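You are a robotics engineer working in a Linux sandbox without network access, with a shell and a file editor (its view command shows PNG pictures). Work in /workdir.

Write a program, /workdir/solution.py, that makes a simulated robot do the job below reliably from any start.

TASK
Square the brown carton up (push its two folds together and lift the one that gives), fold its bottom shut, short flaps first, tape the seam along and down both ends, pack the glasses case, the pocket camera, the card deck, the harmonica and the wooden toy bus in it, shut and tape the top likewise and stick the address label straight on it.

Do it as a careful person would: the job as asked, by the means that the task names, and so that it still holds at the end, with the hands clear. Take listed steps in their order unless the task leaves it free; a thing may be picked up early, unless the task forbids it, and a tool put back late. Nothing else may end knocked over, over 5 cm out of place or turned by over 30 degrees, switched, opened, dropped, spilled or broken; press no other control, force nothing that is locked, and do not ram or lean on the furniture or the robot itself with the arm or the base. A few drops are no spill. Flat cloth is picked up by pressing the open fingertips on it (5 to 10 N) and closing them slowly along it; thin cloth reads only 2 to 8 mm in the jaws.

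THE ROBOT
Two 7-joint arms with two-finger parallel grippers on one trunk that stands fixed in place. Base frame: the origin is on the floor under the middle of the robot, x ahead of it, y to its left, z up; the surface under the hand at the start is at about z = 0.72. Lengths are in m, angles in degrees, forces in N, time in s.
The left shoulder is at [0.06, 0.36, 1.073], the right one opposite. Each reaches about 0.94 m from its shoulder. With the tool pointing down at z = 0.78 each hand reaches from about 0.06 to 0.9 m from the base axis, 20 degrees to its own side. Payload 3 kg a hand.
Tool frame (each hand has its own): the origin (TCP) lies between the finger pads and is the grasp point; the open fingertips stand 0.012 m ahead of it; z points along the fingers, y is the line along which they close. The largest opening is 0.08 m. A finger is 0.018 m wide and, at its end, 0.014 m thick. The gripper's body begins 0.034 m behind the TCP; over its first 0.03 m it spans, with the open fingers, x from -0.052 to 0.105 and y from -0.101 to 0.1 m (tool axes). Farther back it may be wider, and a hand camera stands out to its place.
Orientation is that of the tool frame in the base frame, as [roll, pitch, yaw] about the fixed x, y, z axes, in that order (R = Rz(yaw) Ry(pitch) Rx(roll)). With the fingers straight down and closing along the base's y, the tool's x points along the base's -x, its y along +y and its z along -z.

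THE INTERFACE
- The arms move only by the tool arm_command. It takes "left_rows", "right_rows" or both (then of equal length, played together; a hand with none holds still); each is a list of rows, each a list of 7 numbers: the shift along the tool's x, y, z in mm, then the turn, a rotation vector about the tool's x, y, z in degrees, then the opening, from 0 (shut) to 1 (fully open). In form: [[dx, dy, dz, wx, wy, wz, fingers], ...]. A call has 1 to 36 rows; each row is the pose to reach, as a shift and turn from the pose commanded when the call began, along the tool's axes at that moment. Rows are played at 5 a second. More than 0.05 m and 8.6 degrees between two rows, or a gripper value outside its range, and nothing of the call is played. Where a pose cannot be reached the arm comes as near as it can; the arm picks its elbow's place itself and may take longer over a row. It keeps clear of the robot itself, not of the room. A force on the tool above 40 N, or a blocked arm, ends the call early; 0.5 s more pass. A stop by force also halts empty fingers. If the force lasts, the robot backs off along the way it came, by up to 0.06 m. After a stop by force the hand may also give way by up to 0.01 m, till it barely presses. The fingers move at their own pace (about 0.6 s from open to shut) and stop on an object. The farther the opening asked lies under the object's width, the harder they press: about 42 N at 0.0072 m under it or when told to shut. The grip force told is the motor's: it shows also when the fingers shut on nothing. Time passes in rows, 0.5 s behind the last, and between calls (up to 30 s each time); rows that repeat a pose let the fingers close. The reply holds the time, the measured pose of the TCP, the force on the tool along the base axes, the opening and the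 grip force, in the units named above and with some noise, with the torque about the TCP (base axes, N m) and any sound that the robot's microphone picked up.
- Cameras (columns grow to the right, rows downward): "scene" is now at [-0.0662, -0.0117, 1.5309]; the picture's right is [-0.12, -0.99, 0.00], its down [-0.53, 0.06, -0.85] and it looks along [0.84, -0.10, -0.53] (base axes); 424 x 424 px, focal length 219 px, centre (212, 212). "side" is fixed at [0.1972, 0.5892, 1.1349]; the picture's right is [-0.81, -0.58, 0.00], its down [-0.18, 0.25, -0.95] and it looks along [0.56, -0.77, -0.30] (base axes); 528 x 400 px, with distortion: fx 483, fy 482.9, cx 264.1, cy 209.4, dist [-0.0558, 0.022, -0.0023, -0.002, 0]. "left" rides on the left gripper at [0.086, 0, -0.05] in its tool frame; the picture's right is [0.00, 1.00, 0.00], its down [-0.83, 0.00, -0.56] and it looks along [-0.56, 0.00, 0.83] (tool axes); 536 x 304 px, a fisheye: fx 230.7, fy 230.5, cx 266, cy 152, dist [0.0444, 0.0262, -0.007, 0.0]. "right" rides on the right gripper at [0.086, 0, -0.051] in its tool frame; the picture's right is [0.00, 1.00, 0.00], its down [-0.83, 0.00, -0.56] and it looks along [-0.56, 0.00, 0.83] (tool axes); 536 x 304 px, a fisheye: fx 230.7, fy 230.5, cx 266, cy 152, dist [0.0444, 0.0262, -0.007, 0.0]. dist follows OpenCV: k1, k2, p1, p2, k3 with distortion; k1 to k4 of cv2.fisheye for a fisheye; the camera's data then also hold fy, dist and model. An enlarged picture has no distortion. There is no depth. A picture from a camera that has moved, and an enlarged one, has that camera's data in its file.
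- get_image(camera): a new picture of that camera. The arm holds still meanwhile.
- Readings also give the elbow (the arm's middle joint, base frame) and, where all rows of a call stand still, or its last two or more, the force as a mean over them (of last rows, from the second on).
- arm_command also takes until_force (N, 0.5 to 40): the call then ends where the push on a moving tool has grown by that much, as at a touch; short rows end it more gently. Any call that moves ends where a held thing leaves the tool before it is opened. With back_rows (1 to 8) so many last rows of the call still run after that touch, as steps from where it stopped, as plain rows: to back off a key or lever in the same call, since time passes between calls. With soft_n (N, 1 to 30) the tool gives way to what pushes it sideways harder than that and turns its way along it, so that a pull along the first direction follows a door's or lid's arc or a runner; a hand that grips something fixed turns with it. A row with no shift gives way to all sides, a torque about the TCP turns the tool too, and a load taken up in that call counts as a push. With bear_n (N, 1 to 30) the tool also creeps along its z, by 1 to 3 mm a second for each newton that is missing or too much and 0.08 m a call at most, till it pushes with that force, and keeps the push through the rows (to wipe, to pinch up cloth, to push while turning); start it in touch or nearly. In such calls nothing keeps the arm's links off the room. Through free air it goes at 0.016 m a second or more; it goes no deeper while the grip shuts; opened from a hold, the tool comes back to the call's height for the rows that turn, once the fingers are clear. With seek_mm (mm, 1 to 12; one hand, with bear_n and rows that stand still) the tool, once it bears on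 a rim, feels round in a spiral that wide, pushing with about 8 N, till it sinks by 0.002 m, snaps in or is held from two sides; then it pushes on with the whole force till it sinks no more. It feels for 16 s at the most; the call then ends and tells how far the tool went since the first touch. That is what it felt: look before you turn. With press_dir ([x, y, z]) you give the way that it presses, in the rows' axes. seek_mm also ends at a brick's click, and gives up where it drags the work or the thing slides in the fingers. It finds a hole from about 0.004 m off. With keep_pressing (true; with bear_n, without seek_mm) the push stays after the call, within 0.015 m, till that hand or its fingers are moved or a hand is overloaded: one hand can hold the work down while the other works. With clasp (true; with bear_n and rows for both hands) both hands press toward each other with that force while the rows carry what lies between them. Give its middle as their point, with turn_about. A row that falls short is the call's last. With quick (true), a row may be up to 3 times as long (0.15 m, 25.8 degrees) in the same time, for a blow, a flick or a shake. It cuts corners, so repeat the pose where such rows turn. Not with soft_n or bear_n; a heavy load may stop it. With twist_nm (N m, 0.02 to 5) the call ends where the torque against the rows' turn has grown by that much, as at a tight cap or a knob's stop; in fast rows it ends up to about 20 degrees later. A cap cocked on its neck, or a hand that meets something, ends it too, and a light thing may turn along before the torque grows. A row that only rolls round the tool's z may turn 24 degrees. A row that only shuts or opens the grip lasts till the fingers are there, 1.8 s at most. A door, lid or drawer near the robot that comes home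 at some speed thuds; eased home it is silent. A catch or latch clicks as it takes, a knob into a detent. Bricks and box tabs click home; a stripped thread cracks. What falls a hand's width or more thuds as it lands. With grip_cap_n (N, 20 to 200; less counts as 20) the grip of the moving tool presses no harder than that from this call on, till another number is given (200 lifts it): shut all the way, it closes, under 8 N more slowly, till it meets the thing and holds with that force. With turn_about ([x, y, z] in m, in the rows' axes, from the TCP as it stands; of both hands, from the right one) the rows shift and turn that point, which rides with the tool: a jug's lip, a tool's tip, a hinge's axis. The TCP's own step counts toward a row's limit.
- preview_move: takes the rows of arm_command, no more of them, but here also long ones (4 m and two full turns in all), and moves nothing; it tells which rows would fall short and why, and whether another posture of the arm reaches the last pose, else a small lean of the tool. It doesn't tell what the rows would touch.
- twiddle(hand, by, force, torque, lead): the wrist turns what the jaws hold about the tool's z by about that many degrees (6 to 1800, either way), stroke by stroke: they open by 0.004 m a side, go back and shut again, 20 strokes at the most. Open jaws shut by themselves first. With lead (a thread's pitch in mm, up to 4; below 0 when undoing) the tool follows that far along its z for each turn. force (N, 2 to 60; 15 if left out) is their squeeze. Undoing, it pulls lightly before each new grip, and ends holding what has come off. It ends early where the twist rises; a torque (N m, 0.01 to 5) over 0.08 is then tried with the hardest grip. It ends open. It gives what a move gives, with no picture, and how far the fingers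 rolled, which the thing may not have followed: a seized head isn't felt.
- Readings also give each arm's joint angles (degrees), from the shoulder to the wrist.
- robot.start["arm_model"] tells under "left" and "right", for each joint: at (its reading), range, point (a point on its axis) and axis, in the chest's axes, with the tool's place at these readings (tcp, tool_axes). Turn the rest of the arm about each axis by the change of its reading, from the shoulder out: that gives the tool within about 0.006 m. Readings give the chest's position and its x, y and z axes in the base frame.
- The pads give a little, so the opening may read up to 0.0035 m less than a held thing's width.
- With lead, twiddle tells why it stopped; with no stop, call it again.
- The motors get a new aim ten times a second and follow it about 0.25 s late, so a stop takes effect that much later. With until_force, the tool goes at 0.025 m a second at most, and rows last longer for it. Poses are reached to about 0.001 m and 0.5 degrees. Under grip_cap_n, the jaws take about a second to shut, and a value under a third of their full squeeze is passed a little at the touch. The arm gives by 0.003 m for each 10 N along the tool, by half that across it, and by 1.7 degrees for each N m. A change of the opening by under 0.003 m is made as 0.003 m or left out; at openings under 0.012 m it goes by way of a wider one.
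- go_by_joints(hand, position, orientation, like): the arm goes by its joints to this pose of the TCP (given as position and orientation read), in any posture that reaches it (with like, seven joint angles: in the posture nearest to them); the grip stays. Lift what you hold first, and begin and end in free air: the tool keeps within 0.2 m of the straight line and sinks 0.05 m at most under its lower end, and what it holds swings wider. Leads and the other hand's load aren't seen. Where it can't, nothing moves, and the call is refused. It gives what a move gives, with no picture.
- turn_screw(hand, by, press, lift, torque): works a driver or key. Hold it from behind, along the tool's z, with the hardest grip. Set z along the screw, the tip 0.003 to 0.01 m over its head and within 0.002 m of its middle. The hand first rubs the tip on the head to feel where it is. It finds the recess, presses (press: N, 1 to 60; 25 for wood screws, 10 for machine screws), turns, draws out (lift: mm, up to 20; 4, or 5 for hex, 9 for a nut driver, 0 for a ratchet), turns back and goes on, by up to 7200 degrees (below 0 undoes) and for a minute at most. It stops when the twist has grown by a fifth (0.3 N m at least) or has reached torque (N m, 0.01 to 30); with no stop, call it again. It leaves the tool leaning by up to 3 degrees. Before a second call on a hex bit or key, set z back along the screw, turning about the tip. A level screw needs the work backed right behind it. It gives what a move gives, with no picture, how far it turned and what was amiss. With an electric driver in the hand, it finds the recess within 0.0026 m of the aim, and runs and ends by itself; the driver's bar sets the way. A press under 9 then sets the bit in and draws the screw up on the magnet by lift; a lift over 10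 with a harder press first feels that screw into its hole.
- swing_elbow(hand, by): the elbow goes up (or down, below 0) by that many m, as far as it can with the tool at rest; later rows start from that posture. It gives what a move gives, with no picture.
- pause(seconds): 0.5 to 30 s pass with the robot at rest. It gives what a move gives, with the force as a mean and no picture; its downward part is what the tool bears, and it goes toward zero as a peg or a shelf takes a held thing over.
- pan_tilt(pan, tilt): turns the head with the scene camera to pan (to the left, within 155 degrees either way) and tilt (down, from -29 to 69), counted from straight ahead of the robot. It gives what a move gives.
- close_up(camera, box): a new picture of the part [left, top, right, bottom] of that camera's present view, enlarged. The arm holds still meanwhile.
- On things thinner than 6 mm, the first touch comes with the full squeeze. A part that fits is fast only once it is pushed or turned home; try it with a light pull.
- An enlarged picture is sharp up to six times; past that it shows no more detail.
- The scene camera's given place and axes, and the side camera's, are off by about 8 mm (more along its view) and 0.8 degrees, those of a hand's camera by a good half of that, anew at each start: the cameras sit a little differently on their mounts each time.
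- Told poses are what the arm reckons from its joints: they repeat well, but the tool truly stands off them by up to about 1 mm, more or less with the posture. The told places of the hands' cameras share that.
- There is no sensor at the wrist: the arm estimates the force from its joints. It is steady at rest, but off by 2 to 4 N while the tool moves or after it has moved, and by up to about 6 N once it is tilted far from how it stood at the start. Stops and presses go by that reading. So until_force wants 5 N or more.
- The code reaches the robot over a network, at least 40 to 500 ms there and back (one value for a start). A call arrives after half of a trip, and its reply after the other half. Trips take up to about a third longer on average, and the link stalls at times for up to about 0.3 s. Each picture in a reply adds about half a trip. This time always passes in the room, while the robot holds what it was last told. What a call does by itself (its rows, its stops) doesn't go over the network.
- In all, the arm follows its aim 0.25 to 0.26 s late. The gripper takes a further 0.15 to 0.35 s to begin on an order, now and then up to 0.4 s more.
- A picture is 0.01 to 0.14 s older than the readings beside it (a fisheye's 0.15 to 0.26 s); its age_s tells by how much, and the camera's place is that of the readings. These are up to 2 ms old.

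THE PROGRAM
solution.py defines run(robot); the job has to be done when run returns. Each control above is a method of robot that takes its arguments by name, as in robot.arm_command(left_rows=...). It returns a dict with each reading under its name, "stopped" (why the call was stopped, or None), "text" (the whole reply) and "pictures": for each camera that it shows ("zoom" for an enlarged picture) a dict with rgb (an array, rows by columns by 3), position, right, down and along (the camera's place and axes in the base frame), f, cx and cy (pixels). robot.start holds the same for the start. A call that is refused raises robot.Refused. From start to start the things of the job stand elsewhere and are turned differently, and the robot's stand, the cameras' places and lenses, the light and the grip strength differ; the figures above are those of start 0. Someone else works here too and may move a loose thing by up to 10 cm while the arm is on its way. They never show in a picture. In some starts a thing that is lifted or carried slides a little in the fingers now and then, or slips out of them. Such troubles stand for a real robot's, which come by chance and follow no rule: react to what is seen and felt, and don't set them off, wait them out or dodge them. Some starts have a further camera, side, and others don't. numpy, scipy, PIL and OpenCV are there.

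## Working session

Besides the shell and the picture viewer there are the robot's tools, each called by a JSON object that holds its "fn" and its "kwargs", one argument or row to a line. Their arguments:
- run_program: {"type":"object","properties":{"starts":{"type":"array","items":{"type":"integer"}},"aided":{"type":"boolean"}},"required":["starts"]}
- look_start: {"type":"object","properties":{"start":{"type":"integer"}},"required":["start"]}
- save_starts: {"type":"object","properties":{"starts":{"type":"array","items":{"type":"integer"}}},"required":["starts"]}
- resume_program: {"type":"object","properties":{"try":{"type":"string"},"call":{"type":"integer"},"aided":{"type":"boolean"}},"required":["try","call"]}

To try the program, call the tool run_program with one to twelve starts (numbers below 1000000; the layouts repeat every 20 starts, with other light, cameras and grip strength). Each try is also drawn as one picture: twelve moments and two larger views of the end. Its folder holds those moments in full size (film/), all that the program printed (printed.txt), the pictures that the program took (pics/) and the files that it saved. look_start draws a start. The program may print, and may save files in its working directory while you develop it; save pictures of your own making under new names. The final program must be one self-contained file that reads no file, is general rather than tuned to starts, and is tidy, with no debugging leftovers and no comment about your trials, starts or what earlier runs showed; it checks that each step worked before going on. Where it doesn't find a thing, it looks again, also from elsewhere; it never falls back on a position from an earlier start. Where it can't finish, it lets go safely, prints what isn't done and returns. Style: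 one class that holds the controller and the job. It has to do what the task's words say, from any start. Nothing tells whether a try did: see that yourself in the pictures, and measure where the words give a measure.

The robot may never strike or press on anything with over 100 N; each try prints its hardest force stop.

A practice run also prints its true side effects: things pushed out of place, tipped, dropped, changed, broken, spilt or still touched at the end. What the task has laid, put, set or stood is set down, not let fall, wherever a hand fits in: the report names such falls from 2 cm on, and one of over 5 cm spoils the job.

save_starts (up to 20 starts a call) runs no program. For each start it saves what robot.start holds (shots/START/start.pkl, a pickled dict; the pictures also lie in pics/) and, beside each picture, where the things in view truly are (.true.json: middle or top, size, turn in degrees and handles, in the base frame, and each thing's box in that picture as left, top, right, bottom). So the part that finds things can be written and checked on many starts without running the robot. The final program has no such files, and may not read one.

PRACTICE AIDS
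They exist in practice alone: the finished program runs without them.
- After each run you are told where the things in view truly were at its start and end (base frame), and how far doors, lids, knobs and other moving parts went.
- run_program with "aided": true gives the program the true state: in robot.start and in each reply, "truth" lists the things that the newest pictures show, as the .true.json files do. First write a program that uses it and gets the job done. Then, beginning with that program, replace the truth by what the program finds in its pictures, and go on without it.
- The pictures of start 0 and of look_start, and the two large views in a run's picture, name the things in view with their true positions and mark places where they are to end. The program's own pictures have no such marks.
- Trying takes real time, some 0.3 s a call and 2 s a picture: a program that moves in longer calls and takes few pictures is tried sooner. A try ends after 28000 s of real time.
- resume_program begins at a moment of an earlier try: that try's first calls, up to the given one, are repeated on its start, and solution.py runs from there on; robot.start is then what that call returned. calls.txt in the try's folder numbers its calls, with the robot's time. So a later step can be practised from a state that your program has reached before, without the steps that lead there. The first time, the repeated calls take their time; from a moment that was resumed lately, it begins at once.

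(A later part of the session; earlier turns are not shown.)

```bash
cd /workdir; ls; ls w runs | head -100
```

```text
pics
runs
shots
solution.py
start0
w
runs:
002_start0
003_start1
004_start1
005_start1
006_start1
007_start1
008_start1
009_start1
010_start1
011_start1
012_start1
013_start1
014_start1
015_start1
016_start1
017_start1
018_start1
019_start1
020_start1
021_start1
022_start2
022_start21
023_start1
024_start1
025_start1
026_start1
027_start1
028_start1
029_start1
030_start1
031_start1
032_start1
033_start1
034_start1
035_start1
036_start1
037_start1
038_start1
039_start1
040_start1
041_start1

w:
base.py
ex.py
k1.py
k2.py
k3.py
kin.py
m_left_a.png
m_left_b.png
m_right_a.png
m_right_b.png
m_scene.png
mont.py
show.py
v.png
vis.py
```

```bash
cd /workdir; cat w/base.py; cat w/ex.py
```

```text
import numpy as np, cv2, pickle
from scipy.spatial.transform import Rotation as Rot

def unit(v):
    v=np.asarray(v,float); return v/np.linalg.norm(v)
def frame(z,y=None,x=None):
    z=unit(z)
    if y is not None:
        y=np.asarray(y,float); y=unit(y-z*(y@z)); x=np.cross(y,z)
    else:
        x=np.asarray(x,float); x=unit(x-z*(x@z)); y=np.cross(z,x)
    return np.column_stack([x,y,z])
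DOWN=frame([0,0,-1],[0,1,0])
class Base:
    def __init__(s,robot):
        s.r=robot; s.last=robot.start; s.P={}; s.R={}; s.g={}
        for h in('left','right'): s.sync(h); s.g[h]=min(1,s.last[h+'_finger_gap']/0.08)
    def sync(s,h):
        s.P[h]=np.array(s.last[h+'_position'],float); s.R[h]=Rot.from_euler('xyz',s.last[h+'_orientation'],degrees=True).as_matrix()
    def rows(s,h,poses):
        P0,R0=s.P[h],s.R[h]
        return [[*map(float,R0.T@(p-P0)*1000),*map(float,Rot.from_matrix(R0.T@R).as_rotvec(degrees=True)),float(g)] for p,R,g in poses]
    def line(s,h,p,R=None,g=None,step=0.04,ang=8,n=None):
        p=np.asarray(p,float); R=s.R[h] if R is None else R; g=s.g[h] if g is None else g
        rv=Rot.from_matrix(s.R[h].T@R).as_rotvec()
        n=n or max(1,int(np.ceil(max(np.linalg.norm(p-s.P[h])/step,np.degrees(np.linalg.norm(rv))/ang))))
        return [(s.P[h]+(p-s.P[h])*k/n, s.R[h]@Rot.from_rotvec(rv*k/n).as_matrix(), g) for k in range(1,n+1)]
    def play(s,paths,**kw):
        n=max(len(p) for p in paths.values())
        paths={h:p+[p[-1]]*(n-len(p)) for h,p in paths.items()}
        for i in range(0,n,36):
            s.last=s.r.arm_command(**{h+'_rows':s.rows(h,p[i:i+36]) for h,p in paths.items()},**kw)
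            for h,p in paths.items(): s.P[h],s.R[h],s.g[h]=p[i:i+36][-1]
            extra=[l for l in s.last['text'].split('\n') if not l.startswith(('t:','left_','right_','chest','head pan','left joints allow','right joints allow','stops so far'))]
            if extra: print('NOTE',' / '.join(extra)[:330])
            for h in paths:
                e=np.linalg.norm(s.P[h]-s.last[h+'_position'])
                if e>0.022 and not s.last['stopped']: print('OFF',h,np.round(s.P[h],3),s.last[h+'_position'])
            if s.last['stopped'] or any('short' in l for l in extra):
                for h in paths: s.sync(h)
                break
        return s.last
    def move(s,h,p,R=None,g=None,step=0.04,ang=8,**kw):
        return s.play({h:s.line(h,p,R,g,step,ang)},**kw)
def RX(a): return Rot.from_euler('x',a,degrees=True).as_matrix()
def RY(a): return Rot.from_euler('y',a,degrees=True).as_matrix()
def RZ(a): return Rot.from_euler('z',a,degrees=True).as_matrix()
def project(pic,p):
    d=np.asarray(p,float)-np.array(pic['position']); x,y,z=d@pic['right'],d@pic['down'],d@pic['along']
    fy=pic.get('fy',pic['f'])
    if pic.get('model')=='fisheye':
        r=np.hypot(x,y); t=np.arctan2(r,z); k=pic['dist']; td=t*(1+k[0]*t**2+k[1]*t**4+k[2]*t**6+k[3]*t**8); sc=td/np.maximum(r,1e-9)
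        return np.stack([pic['cx']+pic['f']*x*sc,pic['cy']+fy*y*sc],-1)
    return np.stack([pic['cx']+pic['f']*x/z,pic['cy']+fy*y/z],-1)
def things(r):
    t=r.get('truth',[]); t=t['things'] if isinstance(t,dict) else t
    return {x['name']:x for x in t}
def zoom(robot,cam,p,size,pic=None):
    pic=pic or robot.get_image(camera=cam)['pictures'][cam]
    u,v=project(pic,p); h=size/2/np.linalg.norm(np.array(p)-pic['position'])*pic['f']
    H,W=pic['rgb'].shape[:2]
    box=[int(max(0,u-h)),int(max(0,v-h)),int(min(W,u+h)),int(min(H,v+h))]
    try: return robot.close_up(camera=cam,box=box)
    except robot.Refused as e: print('zoom refused',e,box)
def rd(r,h):
    return '%s t=%.1f p=%s F=%s T=%s gap=%.4f q=%s'%(h[0],r['t'],r[h+'_position'],r[h+'_contact_force'],r[h+'_torque'],r[h+'_finger_gap'],[int(x) for x in r[h+'_joint angles']])
def ang(robot,cam='scene'):
    T=things(robot.get_image(camera=cam)); o=[]
    for n,t in sorted(T.items()):
        if 'now' in t and 'carton' in n: o.append('%s=%g'%(''.join(w[:2] for w in n.split()[2:]),t['now']))
    c=T.get('brown carton',{})
    return ' '.join(o)+' | %s yaw %s tilt %s'%(c.get('centre'),c.get('yaw'),c.get('tilt')),T
def F(r): return 'FL=%s FR=%s'%(r.get('left_mean force',r['left_contact_force']),r.get('right_mean force',r['right_contact_force']))
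def gunframe(psi,al):
    s=RZ(psi)@np.array([1,0,0]); a=np.radians(al); z=np.array([0,0,1.])
    u=np.sin(a)*s-np.cos(a)*z; v=-np.cos(a)*s-np.sin(a)*z
    return np.column_stack([u,v,np.cross(u,v)])
def FR(r,h='right'): return 'F=%s T=%s'%(r.get(h+'_mean force',r[h+'_contact_force']),r[h+'_torque'])

ZB=0.729
def both(b,L,R,n=None,step=0.04,**k):
    n=max(n or 1,len(b.line('left',*L,step=step)),len(b.line('right',*R,step=step)))
    return b.play({'left':b.line('left',*L,n=n),'right':b.line('right',*R,n=n)},**k)
def carton(robot):
    s,T=ang(robot); print(s)
    for cam in ('left','right'):
        if not all('brown carton '+n+' wall' in T for n in('left','right')): T.update(things(robot.get_image(camera=cam)))
    W=[T.get('brown carton '+n+' wall') for n in('left','right')]
    if all(W):
        a,c=[np.array(w['centre']) for w in W]; print('   centre',(a+c)/2,'axis',np.round(unit(a-c),3)); return (a+c)/2,unit(a-c),T
    print('walls not seen',list(T)); return None,None,T
def square(b,robot):
    x=0.668; T0=things(robot.get_image(camera='scene'))['brown carton']; M=RZ(T0['yaw']+90); O=np.array([*T0['centre'][:2],0]); print('start',T0)
    def poses(*a): return [(O+M@(p-[0.705,-0.11,0]),M@R,g) for p,R,g in poses0(*a)]
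    def poses0(th,fl,fr,shift,lamL,lamR):
        t=np.radians(th)
        A=np.array([x,0.0-shift,ZB+0.0035]); C=A+[0,-0.22-0.16*np.cos(t),0.16*np.sin(t)]
        RL=RX(-lamL)@RZ(-90)@DOWN; RR=RX(-lamR)@RZ(90)@DOWN
        l=np.radians(lamL)
        pl=np.array([x,A[1]+0.009+0.004*np.sin(2*l),ZB+0.012*np.cos(l)+0.009*np.sin(l)+np.interp(th,[25,50],[0.002,0.006])])+np.array(fl)/1800
        r=0.003*np.sin(min(t,np.pi/2))
        pr=C-RR@np.array([-0.009-r,0,0.0045])+np.array(fr)/[1800,1800,3000]
        return (pl,RL,0.0),(pr,RR,0.0)
    def force(th,P,T):
        t=np.radians(th); return np.array([0,P*np.cos(t)+T*np.sin(t),-P*np.sin(t)+T*np.cos(t)])
    L,R=poses(2,[0,12,0],[0,-12,0],0,0,0)
    both(b,(L[0]+[0,0,0.06],L[1],0.0),(R[0]+[0,0,0.06],R[1],0.0)); both(b,L,R,step=0.01)
    both(b,*poses(2,[0,-31,0],[0,31,0],0,0,0),n=10)
    S=np.array([(2,31,0,0,0,0),(5,28,0,0,0,0),(10,22,1,0,0,0),(17,18,2,0,0,3),(25,14,3,0.008,0,8),(35,11,3,0.025,0,16),(45,10,3,0.045,8,25),(55,10,3,0.065,16,33),(65,11,3,0.085,25,40),(75,12,3,0.095,32,44),(86,12,3,0.095,35,45)])
    PL=[];PR=[]
    for k in np.linspace(0,10,37)[1:]:
        th,P,T,shift,lamL,lamR=[np.interp(k,range(11),S[:,j]) for j in range(6)]
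        fr=force(th,P,T); L,R=poses(th,[0,-fr[1]*np.interp(th,[25,35,86],[1,0.6,0.3]),0],fr,shift,lamL,lamR); PL.append(L); PR.append(R)
    r=b.play({'left':PL,'right':PR}); print(F(r),ang(robot)[0])
    PL=[];PR=[]
    for th in np.arange(89,135.1,2):
        L,R=poses(th,[0,0,0],force(th,np.interp(th,[86,100,120,135],[12,10,5,2]),3),0.095,35,45); back=np.interp(th,[87,95,135],[0,0.012,0.12])
        PL.append((L[0]+[0,back,back*1.5],L[1],0.0)); PR.append(R)
    r=b.play({'left':PL,'right':PR}); print(F(r),ang(robot)[0])
    r=robot.pause(seconds=30); print(F(r))
    b.play({'right':[poses(th,[0,0,0],[0,0,0],0.095,35,45)[1] for th in np.arange(130,79,-5)]})
    b.move('right',b.P['right']+[0,-0.03,0.04])
def clasp(h,c,n,half,a,g,be=12):
    n=np.array(n,float)*(-1 if h=='left' else 1); ax=n*(-1 if h=='left' else 1)
    d=Rot.from_rotvec(ax*np.radians(a)).apply([0,0,-1.]); be=np.radians(be)
    return np.array(c)-n*(half+0.012*np.cos(be)+0.009*np.sin(be)),frame(np.cos(be)*n+np.sin(be)*d,x=np.sin(be)*n-np.cos(be)*d),g
def roll(b,robot,c,n,half,c2,top,g=0.4,a0=-90,n2=None):
    n2=n if n2 is None else n2
    C=lambda c,half,a,n=n:(clasp('left',c,n,half,a,g),clasp('right',c,n,half,a,g))
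    up=np.array([0,0,1.])
    both(b,*C(c+up*0.08,half+0.04,a0)); both(b,*C(c,half+0.02,a0),step=0.02)
    r=both(b,*C(c,half-0.0065,a0),step=0.004); print('clasp',F(robot.pause(seconds=0.6)),ang(robot)[0])
    both(b,*C([c[0],c[1],top],half-0.0065,a0),step=0.02)
    P=[C(np.r_[(c+(c2-c)*k/15)[:2],top],half-0.0065,a0+6*k,unit(n+(n2-n)*k/15)) for k in range(1,16)]
    b.play({'left':[p[0] for p in P],'right':[p[1] for p in P]}); print('rolled',F(robot.pause(seconds=0.6))); carton(robot)
    both(b,*C(c2+up*0.006,half-0.0065,a0+90,n2),step=0.02); both(b,*C(c2,half-0.0065,a0+90,n2),step=0.002); print('down',F(robot.pause(seconds=0.6)))
    both(b,*C(c2,half+0.02,a0+90,n2),step=0.006); both(b,*C(c2+up*0.15,half+0.06,a0+90,n2))
def dump(T):
    for k,t in T.items():
        if 'carton' in k and 'centre' in t: print(k[13:],t.get('centre'),t.get('pivot'),t.get('now'))
UP=np.array([0,0,1.])
def sfpose(h,c,ax,x,hh,lam=15,gam=15):
    o=ax*(1 if h=='left' else -1); far=np.cross(ax,UP); l=np.radians(lam); g=np.radians(gam)
    z=-o*np.sin(l)-UP*np.cos(l); ot=o*np.cos(l)-UP*np.sin(l)
    R=frame(z,x=-far*np.cos(g)+ot*np.sin(g))
    sy=-np.sign(R[:,1]@o)
    tip=c+o*(0.110-x)+UP*hh+far*0.005
    return tip-R@np.array([0,sy*0.047,0.012]),R,1.0
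def shorts(b,robot,c,ax,hold=10):
    P=lambda x,hh:(sfpose('left',c,ax,x,hh),sfpose('right',c,ax,x,hh))
    both(b,*P(-0.04,0.12)); both(b,*P(-0.025,0.058))
    K=[(-0.012,0.056),(0.002,0.055),(0.017,0.05),(0.028,0.04),(0.034,0.028),(0.038,0.014),(0.038,0.002),(0.038,-0.008)]
    K=[P(*[np.interp(t,range(8),[k[j] for k in K]) for j in(0,1)]) for t in np.arange(0,7.1,0.5)]
    b.play({'left':[k[0] for k in K],'right':[k[1] for k in K]}); print(F(robot.pause(seconds=0.6)),ang(robot)[0])
    both(b,*P(0.037,-0.025),step=0.004); both(b,*P(0.031,-0.035),step=0.003); print(F(robot.pause(seconds=hold)),ang(robot)[0])
    both(b,*P(0.03,0.11),step=0.03); print(ang(robot)[0])
def yaw(b,robot,c,psi0,c2,psi1,z=0.975,lift=0.06):
    def pin(psi,z,g,cc): return np.array([cc[0],cc[1],z])+RZ(psi)@[-0.0817,0,0],RZ(psi-90)@DOWN,g
    b.move('right',*pin(psi0,z+0.06,0.4,c)); b.move('right',*pin(psi0,z,0.4,c),step=0.02); r=b.play({'right':[pin(psi0,z,0.0,c)]*5},grip_cap_n=20)
    b.move('right',*pin(psi0,z+lift,0.0,c),step=0.015)
    b.play({'right':[pin(psi0+(psi1-psi0)*k/18,z+lift,0.0,c+(c2-c)*k/18) for k in range(1,19)]})
    b.move('right',*pin(psi1,z,0.0,c2),step=0.007); b.play({'right':[pin(psi1,z,0.3,c2)]*4}); b.move('right',*pin(psi1,z+0.05,0.3,c2))
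def lean(az,lam,cam=1):
    o=RZ(az)@np.array([1.,0,0]); l=np.radians(lam)
    return frame(-o*np.sin(l)-UP*np.cos(l),x=-o*cam)
def touch(p,n,R,g=0.0,press=0.0):
    m=R.T@n; d=0.009*abs(m[0])+(0.014+0.04*g)*abs(m[1])
    return p+n*(d-press)-R[:,2]*0.012,R,g
def lfpose(h,c,ax,s,r,th,R,press=0.0,g=0.0):
    o=np.cross(UP,ax)*(1 if h=='left' else -1); t=np.radians(th); n=o*np.cos(t)+UP*np.sin(t)
    return touch(c+ax*s+o*(0.0817-r*np.sin(t))+UP*r*np.cos(t)+n*0.00175,n,R,g,press)
def longs(b,robot,c,ax):
    a0=np.degrees(np.arctan2(ax[1],ax[0])); RL=lean(a0+135,45); RR=lean(a0-65,48,-1)
    P=lambda th,pr=0.0:(lfpose('left',c,ax,-0.055,0.06,th,RL,pr),lfpose('right',c,ax,-0.025,0.045,th,RR,pr))
    L,R=P(0,-0.02); both(b,(L[0]+UP*0.06,RL,0.0),(R[0]+UP*0.06,RR,0.0)); both(b,L,R)
    K=[P(th,np.interp(th,[0,30,80,90],[0,0.002,0.002,0.004])) for th in range(0,91,5)]
    b.play({'left':[k[0] for k in K],'right':[k[1] for k in K]}); print(F(robot.pause(seconds=0.6)),ang(robot)[0])
    b.play({'left':[lfpose('left',c,ax,-0.055-0.004*k,0.06+0.0043*k,90,RL,0.004,0.125*k) for k in range(1,6)]}); print(F(robot.pause(seconds=0.6)),ang(robot)[0])
    b.move('right',b.P['right']+[0,-0.03,0.05]); b.move('left',b.P['left']-UP*0.003); print(F(robot.pause(seconds=0.6)),ang(robot)[0])
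TG=RY(-20)@DOWN; PG=np.array([0.68,-0.622,0.7565]); tcpG=PG-[0.870,-0.656,0.758]
def getgun(b,robot):
    b.move('right',[0.68,-0.4,1.02],RZ(45)@DOWN,0.7); b.move('right',PG+[-0.02,0,0.12],TG,0.7)
    b.move('right',PG+[0,0,0.012],step=0.02); b.move('right',PG,step=0.003)
    b.play({'right':[(PG,TG,0.0)]*6},grip_cap_n=200); print(rd(b.last,'right'))
    b.move('right',PG+[0,0,0.04],step=0.01); b.move('right',[0.66,-0.6,1.0])
def gunpose(c,psi,s,z,al):
    G=gunframe(psi,al); return c+RZ(psi)@[s,0,0]+UP*z+G@tcpG,G@TG,0.0
def gunpath(b,c,psi,K,step=0.008):
    out=[]
    for a,e in zip(K,K[1:]):
        a,e=np.array(a),np.array(e); n=int(np.ceil(max(np.linalg.norm((e-a)[:2])/step,abs(e[2]-a[2])/3,1)))
        out+=[gunpose(c,psi,*(a+(e-a)*k/n)) for k in range(1,n+1)]
    return b.play({'right':out})
def snap(robot,cam,p=None,size=0.3):
    r=robot.get_image(camera=cam)
    if p is not None: zoom(robot,cam,p,size,r['pictures'][cam])
    return things(r)
```

```bash
cd /workdir; cat w/kin.py; cat w/vis.py; cat w/show.py; cat w/k2.py; cat w/k3.py; sed -n '/^def run/,$p' solution.py; cat runs/041_start1/calls.txt | tail -30; cat runs/041_start1/printed.txt | cut -c1-400
```

```text
import numpy as np, pickle
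from scipy.spatial.transform import Rotation as Rot
from base import *
ST=pickle.load(open('/workdir/shots/0/start.pkl','rb'))
CH=np.array([0,0,1.073])
def rodr(a,t):
    K=np.array([[0,-a[2],a[1]],[a[2],0,-a[0]],[-a[1],a[0],0]]); return np.eye(3)+np.sin(t)*K+(1-np.cos(t))*K@K
class Arm:
    def __init__(s,h,st=ST):
        m=st['arm_model'][h]; s.h=h
        s.q0=np.array(m['at']); s.rng=np.array(m['range']); s.pt=np.array(m['point'])+CH; s.ax=np.array([unit(a) for a in m['axis']])
        s.tcp=np.array(m['tcp'])+CH; s.R0=Rot.from_matrix(np.array(m['tool_axes']).T).as_matrix()
    def fk(s,q,full=False):
        R=np.eye(3); t=np.zeros(3); P=[];A=[]
        for i in range(7):
            P.append(R@s.pt[i]+t); A.append(R@s.ax[i])
            Q=rodr(s.ax[i],np.radians(q[i]-s.q0[i]))
            t=t+R@(s.pt[i]-Q@s.pt[i]); R=R@Q
        p=R@s.tcp+t; Rt=R@s.R0
        return (p,Rt,np.array(P),np.array(A)) if full else (p,Rt)
    def ik(s,p,R,q,it=60,margin=3,centre=0.0):
        q=np.array(q,float); lo,hi=s.rng[:,0]+margin,s.rng[:,1]-margin
        for k in range(it):
            pp,RR,P,A=s.fk(q,True)
            e=np.r_[p-pp,0.3*Rot.from_matrix(R@RR.T).as_rotvec()]
            if np.linalg.norm(e)<2e-4 and (centre==0 or k>8): break
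            J=np.vstack([np.cross(A,pp-P).T,0.3*A.T])
            w=np.ones(7)
            for _ in range(3):
                Jw=J*w; Ji=Jw.T@np.linalg.inv(Jw@Jw.T+1e-4*np.eye(6))
                dq=w*(Ji@e)
                if centre:
                    u=(q-(lo+hi)/2)/((hi-lo)/2); g=-centre*u**5
                    dq+=w*((np.eye(7)-Ji@Jw)@g)
                bad=((q<=lo+1e-6)&(dq<0))|((q>=hi-1e-6)&(dq>0))
                if not (bad&(w>0)).any(): break
                w[bad]=0
            dq=np.degrees(dq); dq*=min(1,15/max(1e-9,abs(dq).max()))
            q=np.clip(q+dq,lo,hi)
        pp,RR=s.fk(q)
        return q,np.linalg.norm(p-pp),np.degrees(np.linalg.norm(Rot.from_matrix(R@RR.T).as_rotvec()))
    def solve(s,p,R,n=12,seed=0):
        rs=np.random.RandomState(seed); out=[]
        for k in range(n):
            q0=s.q0 if k==0 else s.rng[:,0]+rs.rand(7)*(s.rng[:,1]-s.rng[:,0])
            q,ep,er=s.ik(np.array(p,float),R,q0)
            if ep<1e-3 and er<0.5: out.append(q)
        return out
    def track(s,poses,q=None,centre=0.1):
        q=s.q0 if q is None else q; out=[]
        for p,R in poses:
            q,ep,er=s.ik(np.array(p,float),R,q,centre=centre,it=25); out.append((q,ep,er))
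        return out
ARM={h:Arm(h) for h in('left','right')}
def RX(a): return Rot.from_euler('x',a,degrees=True).as_matrix()
def RY(a): return Rot.from_euler('y',a,degrees=True).as_matrix()
def RZ(a): return Rot.from_euler('z',a,degrees=True).as_matrix()
def interp(a,b,step=0.03,ang=6):
    rv=Rot.from_matrix(a[1].T@b[1]).as_rotvec(); p0,p1=np.array(a[0],float),np.array(b[0],float)
    n=max(1,int(np.ceil(max(np.linalg.norm(p1-p0)/step,np.degrees(np.linalg.norm(rv))/ang))))
    return [(p0+(p1-p0)*k/n,a[1]@Rot.from_rotvec(rv*k/n).as_matrix()) for k in range(1,n+1)]
def check(h,keys,q=None,verbose=True):
    A=ARM[h]; q=A.q0 if q is None else q; cur=A.fk(q); worst=0
    for k in keys:
        o=A.track(interp(cur,k),q); q=o[-1][0]; cur=k
        ep=max(x[1] for x in o); er=max(x[2] for x in o); worst=max(worst,ep)
        if verbose:
            P=A.fk(q,True)[2]
            print(h,np.round(k[0],3),'q',np.round(q).astype(int),'err %.0fmm %.0fdeg'%(ep*1e3,er),'elbow',np.round(P[3],2),'wrist',np.round(P[5],2),'d=%.3f'%np.linalg.norm(P[5]-P[0]))
    return q,worst
import json, numpy as np, cv2
from PIL import Image
from base import *
def load(f):
    f=f[:-4] if f.endswith('.png') else f
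    d=json.load(open(f+'.json')); d={k:(np.array(v) if isinstance(v,list) else v) for k,v in d.items()}
    d['rgb']=np.array(Image.open(f+'.png').convert('RGB')); return d
def ray(pic,u,v):
    x=(u-pic['cx'])/pic['f']; y=(v-pic['cy'])/pic.get('fy',pic['f'])
    if pic.get('model')=='fisheye':
        td=np.hypot(x,y); t=td; k=pic['dist']
        for _ in range(20): t=td/(1+k[0]*t**2+k[1]*t**4+k[2]*t**6+k[3]*t**8)
        s=np.tan(t)/max(td,1e-9); x*=s;y*=s
    return unit(x*pic['right']+y*pic['down']+pic['along'])
def onz(pic,u,v,z):
    r=ray(pic,u,v); return pic['position']+r*(z-pic['position'][2])/r[2]
def tri(obs):
    A=np.zeros((3,3));b=np.zeros(3)
    for pic,u,v in obs:
        r=ray(pic,u,v); M=np.eye(3)-np.outer(r,r); A+=M; b+=M@pic['position']
    p=np.linalg.solve(A,b); return p,[np.round(project(pic,p)-(u,v),1) for pic,u,v in obs]
def ortho(pic,x0,x1,y0,y1,z,res=0.0005,grid=0.01,g=1):
    xs=np.arange(x1,x0,-res); ys=np.arange(y1,y0,-res)
    X,Y=np.meshgrid(xs,ys,indexing='ij'); P=np.stack([X,Y,np.full_like(X,z)],-1)
    uv=project(pic,P).astype(np.float32)
    im=cv2.remap(pic['rgb'],uv[...,0]-0.5,uv[...,1]-0.5,cv2.INTER_LINEAR)
    im=(255*(im/255.)**g).astype(np.uint8)
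    if grid:
        for x in np.arange(np.ceil(x0/grid),x1/grid)*grid:
            r=int(round((x1-x)/res)); cv2.putText(im,'%.2f'%x,(0,r+3),0,0.33,(255,255,0),1)
            for y in np.arange(np.ceil(y0/grid),y1/grid)*grid:
                c=int(round((y1-y)/res)); cv2.circle(im,(c,r),1,(0,255,255),-1)
        for y in np.arange(np.ceil(y0/grid/2),y1/grid/2)*grid*2:
            c=int(round((y1-y)/res)); cv2.putText(im,'%.2f'%y,(c-14,10),0,0.33,(255,255,0),1)
    return im
import sys,glob,os; sys.path.insert(0,'/workdir/w')
from mont import *
import argparse
ap=argparse.ArgumentParser(); ap.add_argument('files',nargs='+'); ap.add_argument('-c',type=int,default=3); ap.add_argument('-s',type=float,default=1); ap.add_argument('-g',type=float,default=1); ap.add_argument('-r',action='store_true'); ap.add_argument('-o',default='/workdir/w/v.png'); ap.add_argument('-w',type=int,default=0)
a=ap.parse_args()
ims=[]
for f in a.files:
    i=np.array(Image.open(f).convert('RGB'))
    if a.g!=1: i=(255*(i/255.)**a.g).astype(np.uint8)
    if a.r: i=np.ascontiguousarray(i[::-1,::-1])
    s=a.w/i.shape[1] if a.w else a.s
    if s!=1: i=cv2.resize(i,None,fx=s,fy=s,interpolation=cv2.INTER_AREA if s<1 else cv2.INTER_CUBIC)
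    ims.append(i)
M=mont(ims,min(a.c,len(ims)),[os.path.basename(f)[:-4] for f in a.files]); Image.fromarray(M).save(a.o); print(M.shape)
from kin import *
def clasp(h,c,half,beta,a,camup):
    n=np.array([0,-1.,0]) if h=='left' else np.array([0,1.,0])
    d=RY(a)@np.array([0,0,-1.]); b=np.radians(beta)
    z=np.cos(b)*n+np.sin(b)*d; x=(np.sin(b)*n-np.cos(b)*d)*(1 if camup else -1)
    return np.array(c)-n*(half+0.015),frame(z,x=x)
def run(h,keys):
    A=ARM[h]; q=A.q0; cur=A.fk(q); Q=[];E=[]
    for i,k in enumerate(keys):
        o=A.track(interp(cur,k),q); q=o[-1][0]; cur=k
        if i: Q+=[x[0] for x in o]; E+=[x[1] for x in o]
    Q=np.array(Q); m=np.minimum(Q-A.rng[:,0],A.rng[:,1]-Q).min(0)
    return 'err %.0f margin %s step %.0f q0 %s q1 %s'%(max(E)*1e3,np.round(m).astype(int),np.abs(np.diff(Q,axis=0)).max(),np.round(Q[0]).astype(int),np.round(Q[-1]).astype(int))
for camup,beta in ((1,30),(0,30),(0,45)):
  for a0 in (-90,-50):
    for h in ARM:
        c=np.array([.69,-.14,.85]); K=[clasp(h,c+[0,0,.1],.13,beta,0,camup),clasp(h,c,.10,beta,a0,camup),clasp(h,c+[0,0,.08],.10,beta,a0,camup),clasp(h,c+[0,0,.08],.10,beta,a0+45,camup),clasp(h,c+[0,0,.08],.10,beta,a0+90,camup),clasp(h,c,.10,beta,a0+90,camup)]
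        print(camup,beta,a0,h[0],run(h,K))
from kin import *
exec(open('/workdir/w/ex.py').read())
A=ARM['right']
def run(c,psi,a1,v=False):
    q=np.array([-2,15,-21,117,24,33,-40.]); cur=A.fk(q); Q=[];E=[];W=[];D=[]
    K=[gunpose(c+[0,-0.12,0],psi,-0.13,0.06,-25)[:2]]+[gunpose(c,psi,*k)[:2] for k in((-0.14,0.02,0),(-0.135,-0.05,a1),(-0.12,0,a1),(-0.11,0.008,a1),(0,0.008,-15),(0.11,0.008,-55),(0.128,-0.008,-72),(0.12,-0.055,-72))]
    for i,k in enumerate(K):
        o=A.track(interp(cur,k),q); q=o[-1][0]; cur=k
        o=o if i else o[-1:]
        Q+=[x[0] for x in o]; E+=[x[1] for x in o]
        P=A.fk(q,True)[2]; W.append(P[5]); D.append(np.linalg.norm(P[5]-P[0]))
        if v: print(np.round(k[0],3),np.round(q),np.round(P[3],2),np.round(P[5],2))
    Q=np.array(Q); m=np.minimum(Q-A.rng[:,0],A.rng[:,1]-Q).min(0)
    return 'err %2.0f d %.3f margin %s step %2.0f q4 %3.0f-%3.0f |q6| %2.0f wy %.2f'%(max(E)*1e3,max(D),np.round(m).astype(int),np.abs(np.diff(Q,axis=0)).max(),Q[:,3].min(),Q[:,3].max(),np.abs(Q[:,5]).min(),W[-1][1])
if __name__=='__main__':
  for psi in (140,155,165,175):
    for c in ((.67,-.12),(.67,-.18),(.70,-.16)):
        for top in (.913,.833):
            print(psi,c,top,run(np.array([*c,top]),psi,15))
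def run(robot):
    b=Base(robot)
    c,n,T=carton(robot)
    yaw(b,robot,c*[1,1,0],np.degrees(np.arctan2(n[1],n[0]))-90,np.array([0.672,-0.15,0]),77)
    b.move('right',[0.72,-0.28,1.05],RZ(90)@DOWN,0.0)
    c,n,T=carton(robot); c[2]=0.911; n=unit([-n[0],-n[1],0])
    longs(b,robot,c,n); print(rd(b.last,'left'))
    b.move('left',b.P['left']-UP*0.002)
    c,n,T=carton(robot); c[2]=0.9128; psi=np.degrees(np.arctan2(n[1],n[0]))%360
    getgun(b,robot)
    b.move('right',*gunpose(c+[0,-0.15,0],psi,-0.13,0.06,-25)); b.move('right',*gunpose(c,psi,-0.14,0.03,0))
    al=10
    gunpath(b,c,psi,[(-0.14,0.03,0),(-0.133,-0.045,al)],0.015); print(rd(b.last,'right'))
    for s in(-0.124,-0.121,-0.118,-0.116): print(s,FR(b.move('right',*gunpose(c,psi,s,-0.045,al))),b.last['right_finger_gap'])
    for z in(-0.035,-0.025,-0.015,-0.005): print(z,FR(b.move('right',*gunpose(c,psi,-0.116,z,al))),b.last['right_finger_gap'])
    snap(robot,'side',c+[0.12,-0.02,0],0.16)
60 146.6 s get_image
61 148.3 s arm_command
62 149.5 s pause
63 149.6 s get_image
64 150.7 s arm_command
65 151.5 s arm_command
66 152.7 s pause
67 152.8 s get_image
68 153.6 s arm_command
69 153.8 s get_image
70 157.2 s arm_command
71 159.2 s arm_command
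72 161.0 s arm_command
73 162.6 s arm_command
74 165.0 s arm_command
75 166.8 s arm_command
76 169.4 s arm_command
77 172.8 s arm_command
78 175.2 s arm_command
79 177.7 s arm_command
80 178.6 s arm_command
81 179.4 s arm_command
82 180.2 s arm_command
83 181.0 s arm_command
84 181.8 s arm_command
85 182.6 s arm_command
86 183.4 s arm_command
87 184.2 s arm_command
88 184.3 s get_image
89 184.5 s close_up
babofl=0.4 batofl=0.2 bawa=90.8 frbofl=0 frtofl=0.9 lebofl=88.5 lewa=89.2 ribofl=88.8 | [0.598, -0.126, 0.86] yaw -91.0 tilt 90
   centre [ 0.68   -0.1285  0.86  ] axis [0.018 1.    0.   ]
babofl=0.4 bawa=92.4 frbofl=-0 frtofl=0.7 lebofl=88.4 lewa=87.6 ribofl=88.7 riwa=87.6 | [0.651, -0.229, 0.86] yaw -13.0 tilt 90
   centre [ 0.672  -0.1495  0.86  ] axis [-0.976  0.219  0.   ]
FL=[0.77, 1.74, 9.93] FR=[2.6, -1.33, 7.32] babofl=90.3 bawa=92.4 frbofl=89.3 frtofl=2 lebofl=90.1 lewa=87.6 ribofl=90.1 riwa=87.6 | [0.659, -0.224, 0.86] yaw -7.0 tilt 90
FL=[4.79, 1.59, 7.73] FR=[2.94, -1.21, 5.07] babofl=90.3 bawa=88.2 frbofl=90.3 lebofl=90 letofl=-0.2 lewa=91.8 ribofl=90 riwa=91.8 | [0.657, -0.235, 0.86] yaw -8.0 tilt 90
FL=[3.99, 1.01, 12.8] FR=[1.5, -0.71, -0.57] babofl=90.3 bawa=88.2 frbofl=90.3 lebofl=90 letofl=-0.2 lewa=91.8 ribofl=90 riwa=91.8 | [0.656, -0.235, 0.86] yaw -8.0 tilt 90
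l t=151.5 p=[0.5944, -0.1245, 0.9279] F=[4.0, 1.1, 12.9] T=[0.1, -0.1, -0.16] gap=0.0495 q=[18, 36, 33, 107, 61, -7, 96]
babofl=90.3 bawa=88.2 frbofl=90.3 lebofl=90 letofl=-0.2 lewa=91.8 ribofl=90 riwa=91.8 | [0.656, -0.235, 0.86] yaw -8.0 tilt 90
   centre [ 0.665  -0.1535  0.86  ] axis [-0.99   0.138  0.   ]
r t=165.0 p=[0.6795, -0.6207, 0.7566] F=[-1.2, -0.5, 3.1] T=[-0.27, 0.41, -0.06] gap=0.0218 q=[-16, 46, -4, 105, 42, 14, -58]
r t=177.7 p=[0.8614, -0.1772, 1.0482] F=[2.6, -0.9, -4.4] T=[0.19, 0.25, 0.35] gap=0.0218 q=[1, 58, -2, 48, 74, 81, 86]
NOTE heard: rip
-0.124 F=[6.3, -0.5, -5.3] T=[0.3, -0.12, 0.55] 0.0218
-0.121 F=[8.2, -1.0, -5.3] T=[0.17, -0.59, 0.63] 0.0218
-0.118 F=[9.4, -0.6, -3.7] T=[0.18, -0.63, 0.56] 0.0222
-0.116 F=[9.8, -1.6, -3.2] T=[0.05, -0.69, 0.54] 0.0222
NOTE heard: rip
-0.035 F=[7.5, -1.3, -6.6] T=[0.23, -0.64, 0.35] 0.0222
-0.025 F=[6.0, -0.7, -5.4] T=[0.07, -0.64, 0.11] 0.0222
NOTE heard: rip
-0.015 F=[7.1, -1.3, -6.7] T=[0.3, -0.52, 0.37] 0.0222
-0.005 F=[6.8, -0.7, -6.0] T=[0.16, -0.52, 0.35] 0.0222
```

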